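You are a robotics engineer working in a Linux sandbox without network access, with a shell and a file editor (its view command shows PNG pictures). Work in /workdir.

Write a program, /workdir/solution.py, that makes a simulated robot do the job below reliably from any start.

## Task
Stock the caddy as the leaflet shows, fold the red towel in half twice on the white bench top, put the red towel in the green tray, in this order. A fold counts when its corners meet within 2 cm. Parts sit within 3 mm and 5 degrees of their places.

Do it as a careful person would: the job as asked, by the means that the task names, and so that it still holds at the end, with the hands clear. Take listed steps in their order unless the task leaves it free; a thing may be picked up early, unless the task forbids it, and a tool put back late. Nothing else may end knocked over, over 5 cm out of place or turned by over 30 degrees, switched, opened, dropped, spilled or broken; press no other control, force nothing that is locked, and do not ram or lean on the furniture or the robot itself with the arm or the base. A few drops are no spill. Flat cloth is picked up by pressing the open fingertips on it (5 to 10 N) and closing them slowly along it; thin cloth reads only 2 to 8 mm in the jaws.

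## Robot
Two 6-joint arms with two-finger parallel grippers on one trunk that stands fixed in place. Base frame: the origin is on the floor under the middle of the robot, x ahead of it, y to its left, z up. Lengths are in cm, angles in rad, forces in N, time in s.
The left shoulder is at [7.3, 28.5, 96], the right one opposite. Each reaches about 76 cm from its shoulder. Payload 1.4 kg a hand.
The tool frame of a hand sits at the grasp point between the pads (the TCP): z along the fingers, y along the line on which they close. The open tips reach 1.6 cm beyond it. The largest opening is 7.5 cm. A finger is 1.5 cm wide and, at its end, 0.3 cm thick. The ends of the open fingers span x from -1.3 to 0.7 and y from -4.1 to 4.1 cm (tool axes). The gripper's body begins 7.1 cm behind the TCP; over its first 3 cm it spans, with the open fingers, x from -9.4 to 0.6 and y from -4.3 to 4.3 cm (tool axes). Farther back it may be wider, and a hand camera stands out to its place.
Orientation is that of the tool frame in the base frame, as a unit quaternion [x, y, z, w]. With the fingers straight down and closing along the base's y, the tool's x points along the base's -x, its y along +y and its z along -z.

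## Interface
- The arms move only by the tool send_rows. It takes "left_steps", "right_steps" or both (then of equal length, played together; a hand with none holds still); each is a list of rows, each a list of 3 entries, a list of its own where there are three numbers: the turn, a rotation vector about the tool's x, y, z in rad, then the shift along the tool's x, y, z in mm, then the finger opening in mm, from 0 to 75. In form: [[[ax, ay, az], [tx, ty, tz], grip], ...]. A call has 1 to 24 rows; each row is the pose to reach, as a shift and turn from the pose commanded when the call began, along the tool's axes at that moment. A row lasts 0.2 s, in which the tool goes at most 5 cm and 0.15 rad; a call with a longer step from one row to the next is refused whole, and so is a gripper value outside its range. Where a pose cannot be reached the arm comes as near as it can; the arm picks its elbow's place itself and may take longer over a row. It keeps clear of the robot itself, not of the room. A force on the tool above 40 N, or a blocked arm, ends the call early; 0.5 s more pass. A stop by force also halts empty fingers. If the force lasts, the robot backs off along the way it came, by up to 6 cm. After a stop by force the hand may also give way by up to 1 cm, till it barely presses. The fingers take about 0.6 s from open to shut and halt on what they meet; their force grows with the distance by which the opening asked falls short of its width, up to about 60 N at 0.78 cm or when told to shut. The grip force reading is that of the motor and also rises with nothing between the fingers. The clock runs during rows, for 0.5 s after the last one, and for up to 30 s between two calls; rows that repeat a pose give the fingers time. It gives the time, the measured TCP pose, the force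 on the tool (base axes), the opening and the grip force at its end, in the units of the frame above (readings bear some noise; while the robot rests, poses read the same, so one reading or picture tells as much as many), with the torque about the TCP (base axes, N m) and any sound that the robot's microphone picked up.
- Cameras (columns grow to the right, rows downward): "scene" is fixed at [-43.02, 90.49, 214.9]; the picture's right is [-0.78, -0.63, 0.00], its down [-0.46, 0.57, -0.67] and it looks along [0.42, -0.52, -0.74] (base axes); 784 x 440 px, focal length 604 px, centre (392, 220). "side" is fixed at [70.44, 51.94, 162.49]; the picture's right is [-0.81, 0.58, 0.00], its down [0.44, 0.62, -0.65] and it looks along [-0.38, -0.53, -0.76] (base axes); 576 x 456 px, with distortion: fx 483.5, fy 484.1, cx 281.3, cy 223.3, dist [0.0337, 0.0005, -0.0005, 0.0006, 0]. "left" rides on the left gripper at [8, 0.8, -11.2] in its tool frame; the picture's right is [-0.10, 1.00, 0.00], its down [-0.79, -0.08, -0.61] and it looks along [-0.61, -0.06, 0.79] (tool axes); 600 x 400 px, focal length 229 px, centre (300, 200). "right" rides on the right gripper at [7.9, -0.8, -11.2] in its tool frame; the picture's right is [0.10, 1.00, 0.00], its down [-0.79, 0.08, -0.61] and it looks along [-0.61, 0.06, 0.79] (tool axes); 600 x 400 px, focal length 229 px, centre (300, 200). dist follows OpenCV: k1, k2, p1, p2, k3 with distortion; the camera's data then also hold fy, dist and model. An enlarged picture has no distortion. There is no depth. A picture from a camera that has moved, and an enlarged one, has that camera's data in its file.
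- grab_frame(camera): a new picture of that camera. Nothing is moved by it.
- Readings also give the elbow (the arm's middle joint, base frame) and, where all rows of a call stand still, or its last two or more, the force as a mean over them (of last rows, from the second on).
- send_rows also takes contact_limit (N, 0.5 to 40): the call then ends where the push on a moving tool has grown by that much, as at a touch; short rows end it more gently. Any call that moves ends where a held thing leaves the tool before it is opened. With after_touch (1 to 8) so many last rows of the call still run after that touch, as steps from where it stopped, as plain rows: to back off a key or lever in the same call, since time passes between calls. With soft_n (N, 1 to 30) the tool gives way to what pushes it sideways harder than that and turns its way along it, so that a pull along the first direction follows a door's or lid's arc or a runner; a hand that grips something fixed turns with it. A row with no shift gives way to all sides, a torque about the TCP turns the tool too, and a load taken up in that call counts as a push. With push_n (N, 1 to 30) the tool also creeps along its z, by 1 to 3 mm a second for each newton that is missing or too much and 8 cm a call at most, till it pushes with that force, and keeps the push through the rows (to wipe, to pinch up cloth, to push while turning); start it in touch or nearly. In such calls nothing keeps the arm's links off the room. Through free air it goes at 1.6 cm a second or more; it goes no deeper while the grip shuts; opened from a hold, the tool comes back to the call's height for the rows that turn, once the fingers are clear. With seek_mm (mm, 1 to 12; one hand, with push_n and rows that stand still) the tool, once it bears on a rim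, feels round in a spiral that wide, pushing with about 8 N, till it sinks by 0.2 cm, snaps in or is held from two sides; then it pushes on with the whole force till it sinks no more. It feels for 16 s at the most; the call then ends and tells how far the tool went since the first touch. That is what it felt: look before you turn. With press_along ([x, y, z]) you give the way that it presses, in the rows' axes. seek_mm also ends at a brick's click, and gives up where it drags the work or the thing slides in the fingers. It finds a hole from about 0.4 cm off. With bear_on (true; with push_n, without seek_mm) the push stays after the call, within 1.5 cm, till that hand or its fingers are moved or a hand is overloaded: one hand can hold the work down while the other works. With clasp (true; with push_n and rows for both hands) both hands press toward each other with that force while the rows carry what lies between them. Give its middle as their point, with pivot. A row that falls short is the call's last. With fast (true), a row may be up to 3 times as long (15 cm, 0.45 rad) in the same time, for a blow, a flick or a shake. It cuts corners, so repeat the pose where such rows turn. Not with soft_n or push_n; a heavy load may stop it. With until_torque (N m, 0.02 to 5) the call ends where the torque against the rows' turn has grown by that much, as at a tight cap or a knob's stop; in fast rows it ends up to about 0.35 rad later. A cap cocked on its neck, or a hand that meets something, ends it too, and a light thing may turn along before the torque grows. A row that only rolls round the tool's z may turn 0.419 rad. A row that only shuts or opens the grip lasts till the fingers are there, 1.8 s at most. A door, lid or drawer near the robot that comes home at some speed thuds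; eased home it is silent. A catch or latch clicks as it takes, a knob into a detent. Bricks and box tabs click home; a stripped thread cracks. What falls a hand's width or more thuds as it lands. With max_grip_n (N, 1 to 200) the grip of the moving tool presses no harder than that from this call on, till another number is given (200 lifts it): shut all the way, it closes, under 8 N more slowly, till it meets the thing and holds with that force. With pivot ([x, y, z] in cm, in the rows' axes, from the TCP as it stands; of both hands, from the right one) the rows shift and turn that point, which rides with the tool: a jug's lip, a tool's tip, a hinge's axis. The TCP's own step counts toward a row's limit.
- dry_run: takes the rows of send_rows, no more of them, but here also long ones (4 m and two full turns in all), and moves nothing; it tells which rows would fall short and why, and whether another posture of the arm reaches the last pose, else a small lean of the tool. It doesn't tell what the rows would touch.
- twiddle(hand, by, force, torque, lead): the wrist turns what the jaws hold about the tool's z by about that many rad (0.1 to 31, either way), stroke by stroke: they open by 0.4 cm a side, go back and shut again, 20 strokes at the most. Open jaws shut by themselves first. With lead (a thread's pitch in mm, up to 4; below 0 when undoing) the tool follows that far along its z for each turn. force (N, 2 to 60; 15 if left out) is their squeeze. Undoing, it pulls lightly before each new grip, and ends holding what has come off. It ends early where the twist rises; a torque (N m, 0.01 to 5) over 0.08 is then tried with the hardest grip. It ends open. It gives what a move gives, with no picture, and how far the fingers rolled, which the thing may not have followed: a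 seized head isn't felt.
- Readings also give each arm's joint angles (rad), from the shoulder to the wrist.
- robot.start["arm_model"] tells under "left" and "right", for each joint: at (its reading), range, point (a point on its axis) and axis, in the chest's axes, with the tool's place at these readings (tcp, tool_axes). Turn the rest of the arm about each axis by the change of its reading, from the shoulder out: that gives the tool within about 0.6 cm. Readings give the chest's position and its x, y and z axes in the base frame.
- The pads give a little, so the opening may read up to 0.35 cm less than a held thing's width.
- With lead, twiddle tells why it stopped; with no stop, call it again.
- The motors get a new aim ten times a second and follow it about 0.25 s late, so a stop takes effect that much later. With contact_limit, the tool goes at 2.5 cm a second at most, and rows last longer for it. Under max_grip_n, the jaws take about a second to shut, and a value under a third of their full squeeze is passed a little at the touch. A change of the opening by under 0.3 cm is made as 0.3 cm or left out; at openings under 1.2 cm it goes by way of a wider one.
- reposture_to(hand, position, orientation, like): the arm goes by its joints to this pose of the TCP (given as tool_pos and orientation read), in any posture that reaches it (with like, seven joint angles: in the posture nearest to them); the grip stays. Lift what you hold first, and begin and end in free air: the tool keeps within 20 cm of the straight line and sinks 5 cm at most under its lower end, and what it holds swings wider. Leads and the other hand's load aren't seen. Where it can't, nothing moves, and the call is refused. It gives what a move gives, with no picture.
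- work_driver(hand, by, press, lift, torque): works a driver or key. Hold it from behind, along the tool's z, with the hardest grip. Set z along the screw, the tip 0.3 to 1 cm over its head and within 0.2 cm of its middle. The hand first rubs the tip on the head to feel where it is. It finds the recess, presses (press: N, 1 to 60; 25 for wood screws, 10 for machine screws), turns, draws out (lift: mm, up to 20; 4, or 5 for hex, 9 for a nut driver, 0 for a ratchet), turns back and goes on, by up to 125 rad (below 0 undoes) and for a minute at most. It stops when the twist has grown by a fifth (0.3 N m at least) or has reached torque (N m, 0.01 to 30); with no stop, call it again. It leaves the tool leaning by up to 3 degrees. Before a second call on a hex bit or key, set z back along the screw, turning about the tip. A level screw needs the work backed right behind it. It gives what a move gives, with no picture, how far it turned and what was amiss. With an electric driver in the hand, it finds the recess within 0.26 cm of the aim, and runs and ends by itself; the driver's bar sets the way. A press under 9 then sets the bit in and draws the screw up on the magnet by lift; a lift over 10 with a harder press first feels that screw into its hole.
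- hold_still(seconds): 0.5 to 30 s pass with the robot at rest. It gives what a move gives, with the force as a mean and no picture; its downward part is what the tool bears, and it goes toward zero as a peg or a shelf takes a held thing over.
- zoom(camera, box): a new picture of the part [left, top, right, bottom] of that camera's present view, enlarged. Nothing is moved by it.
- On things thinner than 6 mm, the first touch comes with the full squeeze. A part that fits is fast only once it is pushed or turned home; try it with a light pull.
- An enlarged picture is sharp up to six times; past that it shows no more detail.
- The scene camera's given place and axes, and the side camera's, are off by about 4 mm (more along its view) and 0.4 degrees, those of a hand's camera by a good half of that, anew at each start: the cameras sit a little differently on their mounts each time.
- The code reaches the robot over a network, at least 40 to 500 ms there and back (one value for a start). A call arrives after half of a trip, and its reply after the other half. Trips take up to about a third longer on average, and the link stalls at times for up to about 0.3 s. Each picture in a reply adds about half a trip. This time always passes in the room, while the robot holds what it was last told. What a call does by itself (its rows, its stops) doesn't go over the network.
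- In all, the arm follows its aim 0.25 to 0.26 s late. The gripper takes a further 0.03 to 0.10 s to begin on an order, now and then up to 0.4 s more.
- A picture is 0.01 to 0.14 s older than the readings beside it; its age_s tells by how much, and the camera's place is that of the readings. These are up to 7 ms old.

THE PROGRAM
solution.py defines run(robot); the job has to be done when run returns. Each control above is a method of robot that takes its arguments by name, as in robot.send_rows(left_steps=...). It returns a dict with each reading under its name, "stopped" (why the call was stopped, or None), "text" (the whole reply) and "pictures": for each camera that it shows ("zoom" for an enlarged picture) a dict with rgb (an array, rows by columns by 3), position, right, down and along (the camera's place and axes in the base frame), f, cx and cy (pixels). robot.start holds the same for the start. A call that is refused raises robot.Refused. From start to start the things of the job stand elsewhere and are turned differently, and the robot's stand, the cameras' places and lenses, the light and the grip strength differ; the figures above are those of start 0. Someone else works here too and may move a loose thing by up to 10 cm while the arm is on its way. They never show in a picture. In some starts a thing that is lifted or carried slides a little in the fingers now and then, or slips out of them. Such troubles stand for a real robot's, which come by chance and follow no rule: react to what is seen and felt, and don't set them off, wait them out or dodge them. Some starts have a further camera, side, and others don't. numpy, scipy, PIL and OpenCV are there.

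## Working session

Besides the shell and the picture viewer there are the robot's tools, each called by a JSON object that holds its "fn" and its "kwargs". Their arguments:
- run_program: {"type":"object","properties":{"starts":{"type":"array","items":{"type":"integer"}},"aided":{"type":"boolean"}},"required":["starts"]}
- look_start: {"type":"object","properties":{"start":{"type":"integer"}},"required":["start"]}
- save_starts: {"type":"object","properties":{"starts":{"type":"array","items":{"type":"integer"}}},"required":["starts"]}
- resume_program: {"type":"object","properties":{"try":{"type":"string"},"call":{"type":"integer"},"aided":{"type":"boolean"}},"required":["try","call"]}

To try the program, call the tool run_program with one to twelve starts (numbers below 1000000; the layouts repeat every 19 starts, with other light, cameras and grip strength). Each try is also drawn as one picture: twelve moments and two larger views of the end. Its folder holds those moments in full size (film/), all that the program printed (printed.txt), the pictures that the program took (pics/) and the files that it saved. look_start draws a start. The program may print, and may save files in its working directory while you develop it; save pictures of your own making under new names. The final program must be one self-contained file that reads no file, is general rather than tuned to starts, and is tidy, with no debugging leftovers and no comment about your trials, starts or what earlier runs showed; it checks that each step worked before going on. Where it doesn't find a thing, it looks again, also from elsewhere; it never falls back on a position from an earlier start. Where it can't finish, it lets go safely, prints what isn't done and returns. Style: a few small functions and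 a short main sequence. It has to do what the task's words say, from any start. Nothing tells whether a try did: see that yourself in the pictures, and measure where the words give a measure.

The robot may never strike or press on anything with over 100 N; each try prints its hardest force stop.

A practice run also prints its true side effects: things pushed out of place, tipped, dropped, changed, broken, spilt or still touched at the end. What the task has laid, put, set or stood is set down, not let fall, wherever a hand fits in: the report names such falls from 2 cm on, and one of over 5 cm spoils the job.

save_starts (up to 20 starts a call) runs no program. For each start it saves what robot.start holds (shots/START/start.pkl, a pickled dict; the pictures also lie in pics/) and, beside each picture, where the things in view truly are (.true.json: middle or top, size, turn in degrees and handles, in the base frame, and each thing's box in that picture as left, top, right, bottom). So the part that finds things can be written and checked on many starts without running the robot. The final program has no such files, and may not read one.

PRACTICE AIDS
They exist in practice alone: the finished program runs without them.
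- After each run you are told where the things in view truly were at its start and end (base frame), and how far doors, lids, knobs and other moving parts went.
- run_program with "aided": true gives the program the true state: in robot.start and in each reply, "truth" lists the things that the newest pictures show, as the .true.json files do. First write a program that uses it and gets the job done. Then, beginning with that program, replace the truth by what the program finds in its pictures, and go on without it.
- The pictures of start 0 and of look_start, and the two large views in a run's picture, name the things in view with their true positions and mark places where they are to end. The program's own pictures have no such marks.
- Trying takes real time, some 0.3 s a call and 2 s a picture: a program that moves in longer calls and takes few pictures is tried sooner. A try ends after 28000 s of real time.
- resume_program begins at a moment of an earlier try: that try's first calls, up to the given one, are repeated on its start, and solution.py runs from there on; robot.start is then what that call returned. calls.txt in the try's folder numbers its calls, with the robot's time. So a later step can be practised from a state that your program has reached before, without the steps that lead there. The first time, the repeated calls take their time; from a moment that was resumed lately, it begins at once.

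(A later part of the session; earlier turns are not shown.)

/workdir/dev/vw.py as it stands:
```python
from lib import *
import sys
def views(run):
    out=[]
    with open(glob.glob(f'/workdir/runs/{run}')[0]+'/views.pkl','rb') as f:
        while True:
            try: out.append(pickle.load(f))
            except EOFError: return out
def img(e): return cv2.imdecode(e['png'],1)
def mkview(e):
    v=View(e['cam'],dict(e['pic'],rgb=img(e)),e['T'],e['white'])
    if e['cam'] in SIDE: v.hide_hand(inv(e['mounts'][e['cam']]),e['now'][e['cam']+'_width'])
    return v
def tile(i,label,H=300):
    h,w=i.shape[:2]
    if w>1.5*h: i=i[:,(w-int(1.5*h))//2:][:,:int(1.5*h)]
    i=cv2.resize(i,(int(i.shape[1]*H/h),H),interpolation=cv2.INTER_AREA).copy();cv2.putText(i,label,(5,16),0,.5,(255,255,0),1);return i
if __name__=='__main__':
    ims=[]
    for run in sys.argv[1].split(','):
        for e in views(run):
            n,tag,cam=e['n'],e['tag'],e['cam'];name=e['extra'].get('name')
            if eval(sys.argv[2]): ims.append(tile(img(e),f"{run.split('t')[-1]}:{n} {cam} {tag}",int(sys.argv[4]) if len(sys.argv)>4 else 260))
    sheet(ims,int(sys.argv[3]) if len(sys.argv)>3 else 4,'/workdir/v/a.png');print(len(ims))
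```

{"fn": "run_program", "kwargs": {"starts": [193,194,196,198,201,202,204,192,207,191,205,197], "aided": true}}

```text
start 193: the program ran to its end; ended at 537 s after 394 calls; force stops 0; side effects: none; picture: runs/029_start193/film.png
truly, at the start (base frame, cm): signal horn middle [55.0, -50.5, 80.2], turned 82.0 degrees; sun lotion bottle middle [29.5, -40.5, 80.0], turned -66.0 degrees; sting spray can middle [44.9, -17.4, 79.4], turned 161.0 degrees; lesson wax block middle [36.2, -56.0, 76.7], turned -13.0 degrees; lesson wax block middle [46.9, -56.2, 76.7], turned 26.0 degrees; face zinc stick middle [32.8, -22.7, 77.5], turned 66.0 degrees; face zinc stick middle [36.9, -50.9, 77.5], turned 178.0 degrees; face zinc stick middle [39.0, -26.4, 77.5], turned -71.0 degrees; face zinc stick middle [38.3, -15.5, 77.5], turned -157.0 degrees; red towel middle [41.6, 6.2, 75.9], its own corners [[29.4, 6.6, 74.3], [43.1, 11.7, 74.4], [54.7, 11.3, 77.2], [39.2, -10.8, 74.3]], 35% lying open; white bench top top [61.6, 2.0, 74.0], turned -90.0 degrees; green tray top [44.6, 38.0, 74.4], turned -90.0 degrees; lesson caddy middle [53.1, -35.5, 75.5], turned -90.0 degrees
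truly, at the end (base frame, cm): signal horn middle [59.2, -28.4, 81.0], turned 40.0 degrees; sun lotion bottle middle [59.2, -35.6, 80.8], turned -56.0 degrees; sting spray can middle [59.1, -42.4, 80.2], turned 132.0 degrees; lesson wax block middle [53.0, -30.6, 77.5], turned -90.0 degrees; lesson wax block middle [53.0, -40.6, 77.5], turned -90.0 degrees; face zinc stick middle [47.2, -27.5, 78.3], turned 96.0 degrees; face zinc stick middle [47.2, -32.7, 78.3], turned -102.0 degrees; face zinc stick middle [47.2, -38.3, 78.3], turned -151.0 degrees; face zinc stick middle [47.2, -43.5, 78.3], turned 164.0 degrees; red towel middle [43.8, 38.0, 75.6], its own corners [[35.2, 44.5, 74.7], [33.8, 45.4, 75.0], [33.6, 45.6, 75.9], [34.4, 45.6, 76.4]], 26% lying open; white bench top top [61.6, 2.0, 74.0], turned -90.0 degrees; green tray top [44.6, 38.0, 74.4], turned -90.0 degrees; green tray middle [44.6, 38.0, 76.0], turned -90.0 degrees; lesson caddy middle [53.1, -35.5, 75.5], turned -90.0 degrees
Done: the caddy is stocked and the towel lies folded in the tray.

start 194: the program ran to its end; ended at 567 s after 389 calls; force stops 0; side effects: none; picture: runs/029_start194/film.png
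truly, at the start (base frame, cm): signal horn middle [37.5, -29.0, 80.2], turned -42.0 degrees; sun lotion bottle middle [36.4, -40.8, 80.0], turned -85.0 degrees; sting spray can middle [29.6, -12.5, 79.4], turned 164.0 degrees; lesson wax block middle [28.7, -48.3, 76.7], turned -90.0 degrees; lesson wax block middle [37.2, -52.1, 76.7], turned -45.0 degrees; face zinc stick middle [29.3, -36.3, 77.5], turned -22.0 degrees; face zinc stick middle [34.3, -62.0, 77.5], turned -163.0 degrees; face zinc stick middle [34.5, -21.0, 77.5], turned 174.0 degrees; face zinc stick middle [30.7, -29.6, 77.5], turned 35.0 degrees; red towel middle [44.9, 2.6, 76.0], its own corners [[33.6, 6.7, 74.3], [48.0, 7.5, 74.3], [59.5, 2.5, 76.8], [36.6, -12.5, 74.3]], 35% lying open; white bench top top [61.6, 2.0, 74.0], turned -90.0 degrees; green tray top [44.6, 38.0, 74.4], turned -90.0 degrees; lesson caddy middle [53.1, -35.5, 75.5], turned -90.0 degrees
truly, at the end (base frame, cm): signal horn middle [59.0, -28.4, 81.0], turned -105.0 degrees; sun lotion bottle middle [59.2, -35.4, 80.8], turned -74.0 degrees; sting spray can middle [59.2, -42.5, 80.2], turned 114.0 degrees; lesson wax block middle [52.9, -30.5, 77.5], turned -90.0 degrees; lesson wax block middle [52.9, -40.5, 77.5], turned -90.0 degrees; face zinc stick middle [47.2, -27.3, 78.3], turned 68.0 degrees; face zinc stick middle [47.2, -32.9, 78.3], turned -133.0 degrees; face zinc stick middle [47.2, -38.2, 78.3], turned 85.0 degrees; face zinc stick middle [47.2, -43.5, 78.3], turned 15.0 degrees; red towel middle [44.6, 37.7, 75.6], its own corners [[35.9, 44.3, 74.7], [34.5, 45.1, 75.0], [35.0, 45.6, 76.1], [35.3, 45.3, 76.7]], 27% lying open; white bench top top [61.6, 2.0, 74.0], turned -90.0 degrees;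 green tray top [44.6, 38.0, 74.4], turned -90.0 degrees; green tray middle [44.6, 38.0, 76.0], turned -90.0 degrees; lesson caddy middle [53.1, -35.5, 75.5], turned -90.0 degrees
Done: the caddy is stocked and the towel lies folded in the tray.

start 196: the program ran to its end; ended at 665 s after 403 calls; force stops 0; side effects: none; picture: runs/029_start196/film.png
truly, at the start (base frame, cm): signal horn middle [52.7, -9.4, 80.2], turned 132.0 degrees; sun lotion bottle middle [33.6, -32.4, 80.0], turned -128.0 degrees; sting spray can middle [33.2, -19.5, 79.4], turned -104.0 degrees; lesson wax block middle [36.1, -45.8, 76.7], turned -162.0 degrees; lesson wax block middle [24.0, -39.0, 76.7], turned -158.0 degrees; face zinc stick middle [24.5, -21.3, 77.5], turned 66.0 degrees; face zinc stick middle [50.5, -49.9, 77.5], turned 69.0 degrees; face zinc stick middle [27.6, -53.3, 77.5], turned -46.0 degrees; face zinc stick middle [37.5, -13.0, 77.5], turned 162.0 degrees; red towel middle [42.2, 9.2, 76.0], its own corners [[30.9, 12.8, 74.3], [45.1, 14.2, 74.3], [56.7, 9.8, 76.4], [34.5, -5.5, 74.3]], 34% lying open; white bench top top [56.6, 7.0, 74.0], turned -90.0 degrees; green tray top [39.6, 43.0, 74.4], turned -90.0 degrees; lesson caddy middle [48.1, -30.5, 75.5], turned -90.0 degrees
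truly, at the end (base frame, cm): signal horn middle [54.0, -23.5, 81.0], turned 175.0 degrees; sun lotion bottle middle [54.1, -30.6, 80.8], turned -131.0 degrees; sting spray can middle [54.1, -37.5, 80.2], turned -134.0 degrees; lesson wax block middle [47.8, -25.6, 77.5], turned 90.0 degrees; lesson wax block middle [47.9, -35.5, 77.5], turned 90.0 degrees; face zinc stick middle [42.2, -22.5, 78.3], turned 57.0 degrees; face zinc stick middle [42.0, -27.8, 78.3], turned 139.0 degrees; face zinc stick middle [42.2, -33.2, 78.3], turned 57.0 degrees; face zinc stick middle [42.2, -38.7, 78.3], turned 122.0 degrees; red towel middle [39.2, 43.2, 75.7], its own corners [[30.4, 49.4, 74.7], [29.4, 50.3, 75.2], [28.3, 50.1, 75.9], [29.7, 50.5, 76.8]], 27% lying open; white bench top top [56.6, 7.0, 74.0], turned -90.0 degrees; green tray top [39.6, 43.0, 74.4], turned -90.0 degrees; green tray middle [39.6, 43.0, 76.0], turned -90.0 degrees; lesson caddy middle [48.1, -30.5, 75.5], turned -90.0 degrees
Done: the caddy is stocked and the towel lies folded in the tray.

start 198: the program ran to its end; ended at 561 s after 426 calls; force stops 0; side effects: none; picture: runs/029_start198/film.png
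truly, at the start (base frame, cm): signal horn middle [29.0, -46.8, 80.2], turned -169.0 degrees; sun lotion bottle middle [36.5, -45.5, 80.0], turned 46.0 degrees; sting spray can middle [38.5, -36.2, 79.4], turned -96.0 degrees; lesson wax block middle [36.0, -61.1, 76.7], turned 97.0 degrees; lesson wax block middle [56.2, -54.5, 76.7], turned -160.0 degrees; face zinc stick middle [38.1, -23.6, 77.5], turned -130.0 degrees; face zinc stick middle [29.3, -53.4, 77.5], turned 11.0 degrees; face zinc stick middle [30.0, -27.1, 77.5], turned 126.0 degrees; face zinc stick middle [31.9, -14.2, 77.5], turned -94.0 degrees; red towel middle [50.1, -4.3, 75.9], its own corners [[38.0, -3.3, 74.3], [52.2, 0.7, 74.3], [64.5, -1.6, 76.3], [44.6, -19.4, 74.3]], 34% lying open; white bench top top [61.6, 2.0, 74.0], turned -90.0 degrees; green tray top [44.6, 38.0, 74.4], turned -90.0 degrees
truly, at the end (base frame, cm): signal horn middle [59.1, -28.5, 81.0], turned -58.0 degrees; sun lotion bottle middle [59.2, -35.4, 80.8], turned 66.0 degrees; sting spray can middle [59.2, -42.5, 80.2], turned -96.0 degrees; lesson wax block middle [52.9, -30.5, 77.5], turned -89.0 degrees; lesson wax block middle [53.0, -40.5, 77.5], turned 90.0 degrees; face zinc stick middle [47.1, -27.4, 78.3], turned -90.0 degrees; face zinc stick middle [47.1, -32.7, 78.3], turned 111.0 degrees; face zinc stick middle [47.2, -38.2, 78.3], turned 26.0 degrees; face zinc stick middle [47.2, -43.7, 78.3], turned -143.0 degrees; red towel middle [43.1, 37.7, 75.6], its own corners [[34.2, 44.7, 74.7], [33.2, 45.4, 75.2], [33.5, 45.6, 76.1], [34.6, 45.7, 76.6]], 26% lying open; white bench top top [61.6, 2.0, 74.0], turned -90.0 degrees; green tray top [44.6, 38.0, 74.4], turned -90.0 degrees; green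 tray middle [44.6, 38.0, 76.0], turned -90.0 degrees; lesson caddy middle [53.1, -35.5, 75.5], turned -90.0 degrees
Done: the caddy is stocked and the towel lies folded in the tray.

start 201: the program ran to its end; ended at 646 s after 420 calls; force stops 0; side effects: none; picture: runs/029_start201/film.png
truly, at the start (base frame, cm): signal horn middle [51.3, -61.4, 80.2], turned 124.0 degrees; sun lotion bottle middle [44.9, -54.1, 80.0], turned -95.0 degrees; sting spray can middle [38.9, -37.5, 79.4], turned -65.0 degrees; lesson wax block middle [30.8, -56.2, 76.7], turned 23.0 degrees; lesson wax block middle [31.0, -40.0, 76.7], turned 87.0 degrees; face zinc stick middle [31.1, -29.6, 77.5], turned 55.0 degrees; face zinc stick middle [37.1, -17.5, 77.5], turned -105.0 degrees; face zinc stick middle [35.8, -45.1, 77.5], turned -19.0 degrees; face zinc stick middle [33.7, -10.9, 77.5], turned 12.0 degrees; red towel middle [45.1, 5.7, 75.9], its own corners [[33.2, 9.0, 74.3], [47.9, 10.5, 74.3], [59.9, 5.8, 76.2], [37.1, -9.3, 74.3]], 35% lying open; white bench top top [61.6, 2.0, 74.0], turned -90.0 degrees; green tray top [44.6, 38.0, 74.4], turned -90.0 degrees; lesson caddy middle [53.1, -35.5, 75.5], turned -90.0 degrees
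truly, at the end (base frame, cm): signal horn middle [59.2, -28.4, 81.0], turned 156.0 degrees; sun lotion bottle middle [59.2, -35.4, 80.8], turned -74.0 degrees; sting spray can middle [59.2, -42.6, 80.2], turned -68.0 degrees; lesson wax block middle [52.9, -30.5, 77.5], turned -89.0 degrees; lesson wax block middle [52.9, -40.5, 77.5], turned -90.0 degrees; face zinc stick middle [47.1, -27.4, 78.3], turned 105.0 degrees; face zinc stick middle [47.2, -32.8, 78.3], turned -75.0 degrees; face zinc stick middle [47.2, -38.3, 78.3], turned -59.0 degrees; face zinc stick middle [47.0, -43.5, 78.3], turned -47.0 degrees; red towel middle [42.8, 38.0, 75.6], its own corners [[34.0, 43.5, 74.7], [32.0, 44.7, 74.9], [32.0, 44.6, 75.5], [32.5, 44.6, 76.1]], 26% lying open; white bench top top [61.6, 2.0, 74.0], turned -90.0 degrees; green tray top [44.6, 38.0, 74.4], turned -90.0 degrees; green tray middle [44.6, 38.0, 76.0], turned -90.0 degrees; lesson caddy middle [53.1, -35.5, 75.5], turned -90.0 degrees
Done: the caddy is stocked and the towel lies folded in the tray.

start 202: the program ran to its end; ended at 687 s after 427 calls; force stops 0; side effects: none; picture: runs/029_start202/film.png
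truly, at the start (base frame, cm): signal horn middle [42.2, -22.7, 80.2], turned -140.0 degrees; sun lotion bottle middle [35.0, -12.1, 80.0], turned -17.0 degrees; sting spray can middle [42.6, -30.6, 79.4], turned -157.0 degrees; lesson wax block middle [45.6, -51.7, 76.7], turned 0.0 degrees; lesson wax block middle [40.3, -58.3, 76.7], turned -18.0 degrees; face zinc stick middle [35.9, -35.8, 77.5], turned -29.0 degrees; face zinc stick middle [35.3, -28.2, 77.5], turned 68.0 degrees; face zinc stick middle [50.8, -46.2, 77.5], turned 177.0 degrees; face zinc stick middle [37.1, -48.0, 77.5], turned -131.0 degrees; red towel middle [45.8, 10.5, 75.9], its own corners [[37.5, 19.6, 74.3], [50.9, 14.3, 74.5], [59.2, 3.1, 76.4], [32.0, -0.1, 74.3]], 37% lying open; white bench top top [66.6, 7.0, 74.0], turned -90.0 degrees; green tray top [49.6, 43.0, 74.4], turned -90.0 degrees
truly, at the end (base frame, cm): signal horn middle [64.2, -23.6, 81.0], turned 170.0 degrees; sun lotion bottle middle [64.2, -30.5, 80.8], turned -47.0 degrees; sting spray can middle [64.2, -37.6, 80.2], turned -178.0 degrees; lesson wax block middle [57.9, -25.4, 77.5], turned -90.0 degrees; lesson wax block middle [57.9, -35.4, 77.5], turned -90.0 degrees; face zinc stick middle [52.2, -22.5, 78.3], turned 30.0 degrees; face zinc stick middle [52.2, -27.7, 78.3], turned 118.0 degrees; face zinc stick middle [52.2, -33.1, 78.3], turned -113.0 degrees; face zinc stick middle [52.1, -38.7, 78.3], turned -112.0 degrees; red towel middle [50.0, 43.2, 75.6], its own corners [[41.2, 49.3, 74.7], [40.0, 50.3, 75.1], [39.0, 49.9, 75.8], [40.4, 50.4, 76.6]], 27% lying open; white bench top top [66.6, 7.0, 74.0], turned -90.0 degrees; green tray top [49.6, 43.0, 74.4], turned -90.0 degrees; green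 tray middle [49.6, 43.0, 76.0], turned -90.0 degrees; lesson caddy middle [58.1, -30.5, 75.5], turned -90.0 degrees
Done: the caddy is stocked and the towel lies folded in the tray.

start 204: the program ran to its end; ended at 626 s after 450 calls; force stops 0; side effects: none; picture: runs/029_start204/film.png
truly, at the start (base frame, cm): signal horn middle [43.3, -12.6, 80.2], turned -166.0 degrees; sun lotion bottle middle [63.1, -47.1, 80.0], turned -152.0 degrees; sting spray can middle [32.6, -24.3, 79.4], turned -164.0 degrees; lesson wax block middle [37.0, -44.2, 76.7], turned 133.0 degrees; lesson wax block middle [43.4, -34.7, 76.7], turned -57.0 degrees; face zinc stick middle [39.0, -52.4, 77.5], turned 159.0 degrees; face zinc stick middle [43.8, -57.8, 77.5], turned -163.0 degrees; face zinc stick middle [36.6, -15.2, 77.5], turned 141.0 degrees; face zinc stick middle [38.9, -26.7, 77.5], turned -63.0 degrees; red towel middle [49.7, 10.8, 75.9], its own corners [[39.4, 17.3, 74.3], [53.8, 15.2, 74.3], [64.1, 7.6, 76.7], [38.7, -1.4, 74.3]], 34% lying open; white bench top top [66.6, 7.0, 74.0], turned -90.0 degrees; green tray top [49.6, 43.0, 74.4], turned -90.0 degrees
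truly, at the end (base frame, cm): signal horn middle [64.0, -23.4, 81.0], turned 132.0 degrees; sun lotion bottle middle [64.2, -30.5, 80.8], turned -133.0 degrees; sting spray can middle [64.2, -37.6, 80.2], turned 158.0 degrees; lesson wax block middle [57.9, -25.6, 77.5], turned -90.0 degrees; lesson wax block middle [57.9, -35.5, 77.5], turned -89.0 degrees; face zinc stick middle [52.2, -22.5, 78.3], turned -122.0 degrees; face zinc stick middle [52.0, -27.8, 78.3], turned -135.0 degrees; face zinc stick middle [52.1, -33.1, 78.3], turned 161.0 degrees; face zinc stick middle [52.2, -38.7, 78.3], turned -85.0 degrees; red towel middle [49.4, 42.6, 75.6], its own corners [[40.7, 49.3, 74.7], [39.6, 50.1, 75.2], [38.7, 49.7, 75.9], [40.2, 50.1, 76.5]], 26% lying open; white bench top top [66.6, 7.0, 74.0], turned -90.0 degrees; green tray top [49.6, 43.0, 74.4], turned -90.0 degrees; green tray middle [49.6, 43.0, 76.0], turned -90.0 degrees; lesson caddy middle [58.1, -30.5, 75.5], turned -90.0 degrees
Done: the caddy is stocked and the towel lies folded in the tray.

start 192: the program ran to its end; ended at 933 s after 540 calls; force stops 0; side effects: none; picture: runs/029_start192/film.png
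truly, at the start (base frame, cm): signal horn middle [48.0, -41.0, 80.2], turned -2.0 degrees; sun lotion bottle middle [49.1, -34.8, 80.0], turned -102.0 degrees; sting spray can middle [47.1, -13.6, 79.4], turned 85.0 degrees; lesson wax block middle [39.2, -48.1, 76.7], turned -73.0 degrees; lesson wax block middle [39.2, -31.9, 76.7], turned -6.0 degrees; face zinc stick middle [62.1, -49.0, 77.5], turned -98.0 degrees; face zinc stick middle [55.6, -39.8, 77.5], turned -78.0 degrees; face zinc stick middle [45.9, -5.2, 77.5], turned 143.0 degrees; face zinc stick middle [49.4, -23.3, 77.5], turned 12.0 degrees; red towel middle [55.2, 14.5, 75.9], its own corners [[46.8, 23.9, 74.3], [59.9, 18.4, 74.3], [68.4, 6.9, 76.8], [41.1, 3.7, 74.3]], 37% lying open; white bench top top [71.6, 12.0, 74.0], turned -90.0 degrees; green tray top [54.6, 48.0, 74.4], turned -90.0 degrees
truly, at the end (base frame, cm): signal horn middle [68.8, -18.4, 81.0], turned -12.0 degrees; sun lotion bottle middle [69.0, -25.4, 80.8], turned -43.0 degrees; sting spray can middle [68.9, -32.6, 80.2], turned 63.0 degrees; lesson wax block middle [62.8, -20.5, 77.5], turned 90.0 degrees; lesson wax block middle [62.9, -30.6, 77.5], turned -90.0 degrees; face zinc stick middle [57.0, -17.5, 78.3], turned -19.0 degrees; face zinc stick middle [57.0, -22.8, 78.3], turned -18.0 degrees; face zinc stick middle [57.0, -28.2, 78.3], turned 164.0 degrees; face zinc stick middle [57.1, -33.6, 78.3], turned 1.0 degrees; red towel middle [54.8, 48.3, 75.6], its own corners [[45.6, 53.7, 74.7], [44.6, 54.5, 75.0], [44.1, 55.7, 75.4], [45.3, 55.8, 76.1]], 28% lying open; white bench top top [71.6, 12.0, 74.0], turned -90.0 degrees; green tray top [54.6, 48.0, 74.4], turned -90.0 degrees; green tray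 middle [54.6, 48.0, 76.0], turned -90.0 degrees
Done: the caddy is stocked and the towel lies folded in the tray.

start 207: the program ran to its end; ended at 608 s after 412 calls; force stops 0; side effects: none; picture: runs/029_start207/film.png
truly, at the start (base frame, cm): signal horn middle [35.2, -17.7, 80.2], turned -174.0 degrees; sun lotion bottle middle [38.5, -33.1, 80.0], turned 54.0 degrees; sting spray can middle [29.7, -41.1, 79.4], turned 66.0 degrees; lesson wax block middle [31.2, -61.4, 76.7], turned -56.0 degrees; lesson wax block middle [38.1, -50.7, 76.7], turned -170.0 degrees; face zinc stick middle [31.3, -31.1, 77.5], turned 13.0 degrees; face zinc stick middle [38.9, -59.4, 77.5], turned -51.0 degrees; face zinc stick middle [41.7, -17.2, 77.5], turned -68.0 degrees; face zinc stick middle [29.2, -18.4, 77.5], turned 169.0 degrees; red towel middle [43.0, -0.4, 76.0], its own corners [[32.6, 4.9, 74.3], [47.3, 4.3, 74.3], [57.7, -2.6, 75.5], [33.1, -12.4, 74.3]], 34% lying open; white bench top top [61.6, 2.0, 74.0], turned -90.0 degrees; green tray top [44.6, 38.0, 74.4], turned -90.0 degrees; lesson caddy middle [53.1, -35.5, 75.5], turned -90.0 degrees
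truly, at the end (base frame, cm): signal horn middle [59.2, -28.5, 81.0], turned -133.0 degrees; sun lotion bottle middle [59.2, -35.4, 80.8], turned 54.0 degrees; sting spray can middle [59.2, -42.6, 80.2], turned 96.0 degrees; lesson wax block middle [52.9, -30.6, 77.5], turned -90.0 degrees; lesson wax block middle [52.9, -40.5, 77.5], turned 90.0 degrees; face zinc stick middle [47.2, -27.3, 78.3], turned 62.0 degrees; face zinc stick middle [47.1, -32.9, 78.3], turned 28.0 degrees; face zinc stick middle [47.2, -38.3, 78.3], turned -158.0 degrees; face zinc stick middle [47.2, -43.6, 78.3], turned 119.0 degrees; red towel middle [44.0, 38.1, 75.6], its own corners [[35.1, 44.4, 74.7], [33.9, 45.1, 75.1], [34.1, 45.7, 76.0], [34.9, 45.7, 76.6]], 26% lying open; white bench top top [61.6, 2.0, 74.0], turned -90.0 degrees; green tray top [44.6, 38.0, 74.4], turned -90.0 degrees; green tray middle [44.6, 38.0, 76.0], turned -90.0 degrees; lesson caddy middle [53.1, -35.5, 75.5], turned -90.0 degrees
Done: the caddy is stocked and the towel lies folded in the tray.

start 191: the program ran to its end; ended at 527 s after 413 calls; force stops 0; side effects: none; picture: runs/029_start191/film.png
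truly, at the start (base frame, cm): signal horn middle [31.9, -45.5, 80.2], turned -39.0 degrees; sun lotion bottle middle [21.0, -13.1, 80.0], turned 42.0 degrees; sting spray can middle [34.0, -18.1, 79.4], turned -81.0 degrees; lesson wax block middle [27.1, -26.3, 76.7], turned 146.0 degrees; lesson wax block middle [41.7, -40.7, 76.7], turned 179.0 degrees; face zinc stick middle [33.5, -11.1, 77.5], turned -97.0 degrees; face zinc stick middle [28.3, -39.0, 77.5], turned -172.0 degrees; face zinc stick middle [27.7, -13.0, 77.5], turned -64.0 degrees; face zinc stick middle [35.7, -31.1, 77.5], turned -92.0 degrees; red towel middle [42.1, 13.9, 75.9], its own corners [[30.0, 15.1, 74.3], [43.8, 19.6, 74.3], [55.7, 18.1, 77.5], [38.6, -2.9, 74.3]], 35% lying open; white bench top top [56.6, 12.0, 74.0], turned -90.0 degrees; green tray top [39.6, 48.0, 74.4], turned -90.0 degrees; lesson caddy middle [48.1, -25.5, 75.5], turned -90.0 degrees
truly, at the end (base frame, cm): signal horn middle [54.0, -18.4, 81.0], turned 51.0 degrees; sun lotion bottle middle [54.2, -25.4, 80.8], turned 42.0 degrees; sting spray can middle [54.1, -32.6, 80.2], turned -101.0 degrees; lesson wax block middle [47.9, -20.6, 77.5], turned 90.0 degrees; lesson wax block middle [48.0, -30.5, 77.5], turned 90.0 degrees; face zinc stick middle [42.2, -17.4, 78.3], turned -87.0 degrees; face zinc stick middle [42.2, -22.7, 78.3], turned -62.0 degrees; face zinc stick middle [42.2, -28.1, 78.3], turned -64.0 degrees; face zinc stick middle [42.1, -33.6, 78.3], turned -102.0 degrees; red towel middle [35.9, 46.8, 75.7], its own corners [[26.3, 51.7, 74.7], [25.8, 50.9, 74.7], [25.8, 52.6, 75.9], [26.8, 53.2, 78.2]], 26% lying open; white bench top top [56.6, 12.0, 74.0], turned -90.0 degrees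; green tray top [39.6, 48.0, 74.4], turned -90.0 degrees; green tray middle [39.6, 48.0, 76.0], turned -90.0 degrees; lesson caddy middle [48.1, -25.5, 75.5], turned -90.0 degrees
Done: the caddy is stocked and the towel lies folded in the tray.

start 205: the program ran to its end; ended at 597 s after 420 calls; force stops 0; side effects: none; picture: runs/029_start205/film.png
truly, at the start (base frame, cm): signal horn middle [57.0, -63.2, 80.2], turned -17.0 degrees; sun lotion bottle middle [35.2, -32.7, 80.0], turned -14.0 degrees; sting spray can middle [35.7, -14.5, 79.4], turned 152.0 degrees; lesson wax block middle [36.3, -60.8, 76.7], turned 34.0 degrees; lesson wax block middle [36.0, -50.7, 76.7], turned 144.0 degrees; face zinc stick middle [39.8, -26.3, 77.5], turned 78.0 degrees; face zinc stick middle [45.7, -47.6, 77.5], turned -92.0 degrees; face zinc stick middle [54.3, -21.0, 77.5], turned 85.0 degrees; face zinc stick middle [38.9, -39.3, 77.5], turned 140.0 degrees; red towel middle [53.0, 1.1, 75.9], its own corners [[43.6, 9.2, 74.3], [57.8, 4.8, 74.5], [66.7, -5.2, 76.5], [40.0, -9.4, 74.3]], 36% lying open; white bench top top [66.6, -3.0, 74.0], turned -90.0 degrees; green tray top [49.6, 33.0, 74.4], turned -90.0 degrees
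truly, at the end (base frame, cm): signal horn middle [64.2, -33.4, 81.0], turned -29.0 degrees; sun lotion bottle middle [64.2, -40.4, 80.8], turned -23.0 degrees; sting spray can middle [64.1, -47.4, 80.2], turned 98.0 degrees; lesson wax block middle [58.0, -35.4, 77.5], turned 90.0 degrees; lesson wax block middle [57.9, -45.4, 77.5], turned 90.0 degrees; face zinc stick middle [52.2, -32.3, 78.3], turned 118.0 degrees; face zinc stick middle [52.2, -37.8, 78.3], turned -22.0 degrees; face zinc stick middle [52.2, -43.1, 78.3], turned 5.0 degrees; face zinc stick middle [52.2, -48.7, 78.3], turned 140.0 degrees; red towel middle [49.9, 32.4, 75.6], its own corners [[41.4, 39.0, 74.7], [40.0, 39.9, 75.0], [39.8, 39.8, 76.0], [40.6, 39.9, 76.9]], 27% lying open; white bench top top [66.6, -3.0, 74.0], turned -90.0 degrees; green tray top [49.6, 33.0, 74.4], turned -90.0 degrees; green tray middle [49.6, 33.0, 76.0], turned -90.0 degrees; lesson caddy middle [58.1, -40.5, 75.5], turned -90.0 degrees
Done: the caddy is stocked and the towel lies folded in the tray.

start 197: the program ran to its end; ended at 593 s after 378 calls; force stops 0; side effects: none; picture: runs/029_start197/film.png
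truly, at the start (base frame, cm): signal horn middle [27.5, -32.1, 80.2], turned -81.0 degrees; sun lotion bottle middle [25.0, -56.0, 80.0], turned 168.0 degrees; sting spray can middle [32.9, -12.6, 79.4], turned 54.0 degrees; lesson wax block middle [43.5, -47.1, 76.7], turned 180.0 degrees; lesson wax block middle [29.0, -45.0, 76.7], turned -90.0 degrees; face zinc stick middle [38.2, -56.7, 77.5], turned -64.0 degrees; face zinc stick middle [42.7, -10.5, 77.5], turned 8.0 degrees; face zinc stick middle [32.9, -36.6, 77.5], turned -6.0 degrees; face zinc stick middle [34.0, -31.4, 77.5], turned -72.0 degrees; red towel middle [37.6, 8.1, 75.9], its own corners [[25.4, 10.2, 74.3], [39.4, 13.6, 74.3], [51.8, 11.1, 76.9], [32.7, -7.9, 74.3]], 35% lying open; white bench top top [56.6, 7.0, 74.0], turned -90.0 degrees; green tray top [39.6, 43.0, 74.4], turned -90.0 degrees; lesson caddy middle [48.1, -30.5, 75.5], turned -90.0 degrees
truly, at the end (base frame, cm): signal horn middle [54.2, -23.4, 81.0], turned -61.0 degrees; sun lotion bottle middle [54.2, -30.5, 80.8], turned -103.0 degrees; sting spray can middle [54.2, -37.5, 80.2], turned 14.0 degrees; lesson wax block middle [47.9, -25.6, 77.5], turned 90.0 degrees; lesson wax block middle [47.9, -35.5, 77.5], turned -90.0 degrees; face zinc stick middle [42.1, -22.4, 78.3], turned 87.0 degrees; face zinc stick middle [42.0, -27.7, 78.3], turned 28.0 degrees; face zinc stick middle [42.2, -33.1, 78.3], turned 54.0 degrees; face zinc stick middle [42.2, -38.5, 78.3], turned -122.0 degrees; red towel middle [39.0, 43.1, 75.7], its own corners [[30.2, 49.7, 74.7], [29.3, 50.5, 75.3], [28.3, 50.1, 75.9], [29.7, 50.3, 76.8]], 25% lying open; white bench top top [56.6, 7.0, 74.0], turned -90.0 degrees; green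 tray top [39.6, 43.0, 74.4], turned -90.0 degrees; green tray middle [39.6, 43.0, 76.0], turned -90.0 degrees; lesson caddy middle [48.1, -30.5, 75.5], turned -90.0 degrees
Done: the caddy is stocked and the towel lies folded in the tray.
```

```bash
cd /workdir; cat > dev/dig.sh <<'EOF'
for d in /workdir/runs/$1_*; do echo -n "== ${d##*start} "; grep -E "\] (layout|F1|F2|R |END|FAIL|> )" $d/log.txt | sed -E 's/^\[[^]]*\] //; s/ w [0-9.]+ [0-9.]+ .*//; s/F1 \{.*\}/F1/; s/layout ([0-9]+) (.*)\[.*/L\1 \2/; s/; the commanded.*//' | cut -c1-120 | awk '/^> /{printf "%s ", $2; next}{print}'; done
EOF
bash dev/dig.sh 029; cd dev; python3 q30.py 029 | cut -c1-120
```

```text
== 191 L1 {'tilt': 22, 'steps_most': 9} 
spread fold_open F1 [0.8 0.1 1. ] [0.3 0.4 0.5]
fold_strip F2 1.5 (-0.4 0.1 0.3) (0.4 0.1 1.2) (0.0 0.6 1.9) (-0.1 -0.9 2.3) dT [-0.05 -0.25]
lay_in_tray END 2.5 (0.1 -0.4 0.7) (-0.4 -1.2 0.7) (-0.4 0.5 1.9) (0.6 1.1 4.2) K [-13.31   4.19]
== 192 L2 {'tilt': 22, 'steps_most': 9} 
spread fold_open F1 [0.5 0.2 1.1] [0.5 0.4 0.3]
fold_strip F2 1.6 (-0.5 -0.1 0.3) (0.1 -0.0 1.0) (0.2 0.9 1.9) (0.2 -0.7 2.2) dT [0.4  0.15]
lay_in_tray END 2.5 (0.7 -1.2 0.7) (-0.3 -0.4 1.0) (-0.8 0.8 1.4) (0.4 0.9 2.1) K [-9.7   6.93]
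== 193 L3 {'tilt': 4, 'steps_most': 9} 
spread fold_open F1 [0.9 0.2 1.1] [0.5 0.5 0.4]
fold_strip F2 1.1 (-0.6 -0.2 0.3) (0.3 0.0 1.1) (0.3 0.4 1.9) (-0.0 -0.3 2.7) dT [0.3  0.15]
lay_in_tray END 1.9 (0.9 -0.8 0.7) (-0.4 0.1 1.0) (-0.6 0.3 1.9) (0.2 0.3 2.4) K [-10.33   7.29]
== 194 L4 {'tilt': 22, 'steps_most': 9} 
spread fold_open F1 [0.7 0.4 1.1] [0.8 0.8 0.2]
fold_strip F2 1.1 (-0.4 -0.2 0.3) (0.3 0.1 1.1) (0.4 0.4 1.9) (-0.2 -0.3 2.4) dT [0.15 0.1 ]
lay_in_tray END 1.6 (0.7 -0.8 0.7) (-0.7 0.0 1.0) (-0.2 0.5 2.1) (0.1 0.2 2.7) K [-9.38  7.1 ]
== 196 L6 {'tilt': 4, 'steps_most': 9} 
spread FAIL spread the fingers hold no cloth
spread fold_open F1 [ 1.1 -0.1  0.9] [0.4 0.5 0.4]
fold_strip F2 1.3 (-0.6 -0.0 0.3) (0.5 -0.1 1.1) (0.1 0.7 2.0) (-0.1 -0.6 2.5) dT [0.05 0.1 ]
lay_in_tray END 2.2 (1.0 -0.7 0.7) (-0.1 0.2 1.2) (-1.2 0.0 1.9) (0.2 0.4 2.8) K [-10.42   6.91]
== 197 L7 {'tilt': 4, 'steps_most': 9} 
spread fold_open F1 [0.8 0.2 1. ] [0.7 0.3 0.3]
fold_strip F2 1.5 (-0.5 -0.1 0.3) (0.5 0.1 1.1) (0.2 0.7 2.0) (-0.3 -0.7 2.4) dT [-0.05  0.  ]
lay_in_tray END 1.9 (0.8 -0.5 0.7) (-0.1 0.4 1.3) (-1.1 -0.0 1.9) (0.3 0.1 2.8) K [-10.12   7.21]
== 198 L8 {'tilt': 22, 'steps_most': 9} 
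spread fold_open F1 [0.7 0.3 0.9] [0.6 0.6 0.1]
fold_strip F2 1.0 (-0.4 -0.0 0.3) (0.4 0.3 1.0) (0.2 0.4 1.9) (-0.2 -0.6 2.3) dT [-0.   -0.25]
lay_in_tray END 1.4 (0.3 -0.7 0.7) (-0.7 0.1 1.2) (-0.4 0.3 2.1) (0.7 0.3 2.6) K [-10.52   7.48]
== 201 L11 {'tilt': 22, 'steps_most': 9} 
spread fold_open F1 [0.6 0.4 1. ] [0.6 0.7 0.2]
fold_strip F2 1.3 (0.0 -0.4 0.3) (0.7 0.1 1.2) (-0.2 0.5 1.8) (-0.6 -0.2 2.3) dT [-0.75  0.3 ]
lay_in_tray END 2.3 (1.4 -0.8 0.7) (-0.6 0.3 0.9) (-0.6 0.2 1.5) (-0.1 0.2 2.1) K [-11.98   6.34]
== 202 L12 {'tilt': 4, 'steps_most': 9} 
spread fold_open F1 [1.2 0.2 1.2] [0.4 0.4 0.3]
fold_strip F2 1.4 (-0.7 -0.1 0.3) (0.5 0.1 1.1) (0.1 0.7 2.0) (0.0 -0.7 2.3) dT [0.15 0.  ]
lay_in_tray END 2.3 (1.1 -0.7 0.7) (-0.2 0.3 1.1) (-1.1 -0.1 1.8) (0.2 0.4 2.6) K [-9.61  6.88]
== 204 L14 {'tilt': 22, 'steps_most': 9} 
spread fold_open F1 [ 0.6 -0.1  0.8] [0.5 0.5 0.2]
fold_strip F2 1.4 (-0.2 -0.0 0.4) (0.4 -0.1 1.2) (0.0 0.8 2.0) (-0.3 -0.6 2.3) dT [-0.25  0.15]
lay_in_tray END 2.0 (0.9 -0.5 0.7) (-0.2 0.3 1.2) (-1.1 -0.1 1.9) (0.4 0.3 2.5) K [-9.58  6.94]
== 205 L15 {'tilt': 22, 'steps_most': 9} 
spread fold_open F1 [1.2 0.3 1. ] [0.6 0.6 0.3]
fold_strip F2 1.4 (-0.7 -0.3 0.3) (0.5 -0.0 0.9) (0.2 0.8 2.0) (-0.1 -0.4 2.7) dT [0.15 0.35]
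lay_in_tray END 1.8 (1.0 -0.6 0.7) (-0.5 0.2 1.0) (-0.7 0.1 2.0) (0.1 0.3 2.9) K [-9.28  6.57]
== 207 L17 {'tilt': 22, 'steps_most': 9} 
spread fold_open F1 [0.6 0.4 0.9] [0.5 0.7 0.2]
fold_strip F2 0.9 (-0.4 -0.2 0.3) (0.2 0.1 1.1) (0.3 0.4 1.9) (-0.0 -0.4 2.4) dT [0.25 0.05]
lay_in_tray END 1.6 (0.6 -0.8 0.7) (-0.6 -0.1 1.1) (-0.4 0.5 2.0) (0.4 0.5 2.6) K [-10.11   7.22]
029 191 1 [(3, 1.9), (0, 1.1)] w[0.48, 0.31] span 36.5 OK T[28.3, 28.7]
029 192 2 [(3, 1.5), (0, 1.2)] w[0.37, 0.44] span 36.7 OK T[28.1, 28.9]
029 193 3 [(3, 1.9), (0, 1.3)] w[0.34, 0.28] span 36.7 OK T[28.1, 29.3]
029 194 4 [(3, 1.5), (0, 1.3)] w[0.32, 0.41] span 36.4 OK T[28.9, 28.7]
029 196 6 [(3, 2.0)] wNone  the fingers hold no cloth w 7.49  F[15.4, 20.9]
029 196 6 [(3, 2.1), (0, 1.4)] w[0.48, 0.43] span 36.6 OK T[28.2, 29.0]
029 197 7 [(3, 1.7), (0, 1.6)] w[0.35, 0.12] span 36.6 OK T[28.4, 29.1]
029 198 8 [(3, 1.5), (0, 1.5)] w[0.37, 0.41] span 36.7 OK T[28.3, 28.7]
029 201 11 [(3, 1.7), (0, 1.5)] w[0.24, 0.41] span 36.6 OK T[28.4, 29.1]
029 202 12 [(3, 1.7), (0, 1.1)] w[0.38, 0.38] span 36.8 OK T[28.7, 29.2]
029 204 14 [(3, 1.7), (0, 1.4)] w[0.41, 0.34] span 36.8 OK T[29.0, 28.4]
029 205 15 [(3, 1.7), (0, 1.6)] w[0.42, 0.26] span 36.6 OK T[28.9, 29.2]
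029 207 17 [(3, 1.8), (0, 1.4)] w[0.3, 0.26] span 36.7 OK T[29.2, 28.5]
```

```bash
cd /workdir; for s in 191 201 192; do echo == $s; awk '/> lay_in_tray/{p=1} p{print}' runs/029_start$s/log.txt | sed -E 's/^\[[^]]*\] //' | cut -c1-200; done; cd dev; python3 vw.py 029_start191,029_start201,029_start192,029_start207 "tag=='lay_in_tray'" 3 300
```

```text
== 191
> lay_in_tray
TRAY [-0.31  1.3 ] [22.2 29.4] 0.0 True
  nip [37.51 16.61] [-0.05 -1.  ] rel [-7.81  0.46]
  press left 1.8/0 | 1.0/0 | 0.4/3 | 0.4/6 | 0.3/9
  nipped w 1.33 7.48 43.0 13.7 74.3 | 42.4 14.9 74.9 | 43.5 14.5 76.5 | 44.2 11.9 80.5 0.22 80.6 tips [37.4 10.9 74.4]
  carried w 1.26 7.48 42.0 2.3 96.6 | 41.7 2.9 97.5 | 42.4 2.6 99.8 | 42.7 -0.5 103.7 0.08 103.7 tips [36.9 -0.7 97.1]
  carried w 1.16 7.48 48.7 53.6 96.6 | 48.0 53.7 98.0 | 47.9 54.5 100.4 | 50.6 55.1 104.6 0.09 104.6 tips [ 52.2  50.5 100.1]
  carried w 1.16 7.48 26.2 49.2 74.7 | 25.7 49.8 75.2 | 25.8 51.4 76.6 | 26.9 52.9 81.0 0.23 81.3 tips [29.1 47.  76.5]
<lay_in_tray w 7.51 7.48 24.9 51.6 74.7 | 24.4 50.8 74.7 | 24.4 52.5 75.9 | 25.4 53.1 78.2 0.26 78.5 tips
END 2.5 (0.1 -0.4 0.7) (-0.4 -1.2 0.7) (-0.4 0.5 1.9) (0.6 1.1 4.2) K [-13.31   4.19]
DONE
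== 201
> lay_in_tray
TRAY [-0.75 -0.26] [22.26 29.72] -0.6 True
  nip [36.95  4.86] [ 0.04 -1.  ] rel [-7.07 -0.82]
  press left 1.8/3 | 0.9/2 | 0.7/5 | 0.7/8 | 0.7/9 | 0.7/12
  nipped w 1.05 7.48 42.2 3.9 75.0 | 42.4 4.1 76.0 | 42.8 3.1 76.0 | 43.8 1.2 78.0 0.22 79.5 tips [37.6 -1.3 74.9]
  carried w 0.99 7.48 37.6 -6.3 98.2 | 41.3 -7.2 100.3 | 42.4 -8.5 100.8 | 42.6 -10.0 103.1 0.1 104.2 tips [ 37.4 -12.2  99.1]
  carried w 0.95 7.48 51.4 39.9 97.4 | 52.6 42.3 97.9 | 53.6 42.9 98.9 | 55.0 43.2 100.4 0.09 102.6 tips [57.3 37.1 97.8]
  carried w 0.95 7.48 33.7 43.2 74.7 | 32.6 42.1 75.8 | 33.5 43.2 76.2 | 34.3 43.3 78.1 0.23 80.5 tips [37.4 37.6 76. ]
<lay_in_tray w 7.51 7.48 33.7 43.7 74.7 | 31.7 44.9 74.9 | 31.7 44.8 75.5 | 32.2 44.8 76.1 0.26 77.8 tips
END 2.3 (1.4 -0.8 0.7) (-0.6 0.3 0.9) (-0.6 0.2 1.5) (-0.1 0.2 2.1) K [-11.98   6.34]
DONE
== 192
> lay_in_tray
TRAY [-1.3   0.69] [22.2  29.88] 0.0 True
  nip [44.58 17.26] [ 0. -1.] rel [-7.96  0.26]
  press left 2.0/2 | 1.1/1 | 0.6/1 | 0.6/6 | 0.6/8 | 0.5/10
  nipped w 1.1 7.5 49.3 15.6 74.8 | 49.8 15.1 75.3 | 50.4 15.6 75.6 | 52.2 13.7 77.9 0.23 79.6 tips [45.  11.6 74.6]
  carried w 1.06 7.5 46.8 4.9 97.1 | 49.0 3.5 96.4 | 49.5 3.9 98.1 | 50.6 1.6 100.4 0.1 100.6 tips [44.4  0.3 96. ]
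  carried w 1.0 7.5 61.8 49.9 98.7 | 63.9 52.3 97.0 | 62.3 53.5 99.9 | 63.7 53.5 100.2 0.1 102.9 tips [66.3 48.6 98.6]
  carried w 1.0 7.5 45.6 52.3 75.2 | 46.4 53.1 75.3 | 45.1 53.4 76.3 | 46.4 54.2 77.1 0.24 81.1 tips [48.6 48.6 76.1]
<lay_in_tray w 7.44 7.5 45.6 53.7 74.7 | 44.6 54.5 75.0 | 44.1 55.7 75.4 | 45.3 55.8 76.1 0.28 78.0 tips
END 2.5 (0.7 -1.2 0.7) (-0.3 -0.4 1.0) (-0.8 0.8 1.4) (0.4 0.9 2.1) K [-9.7   6.93]
DONE
19
```

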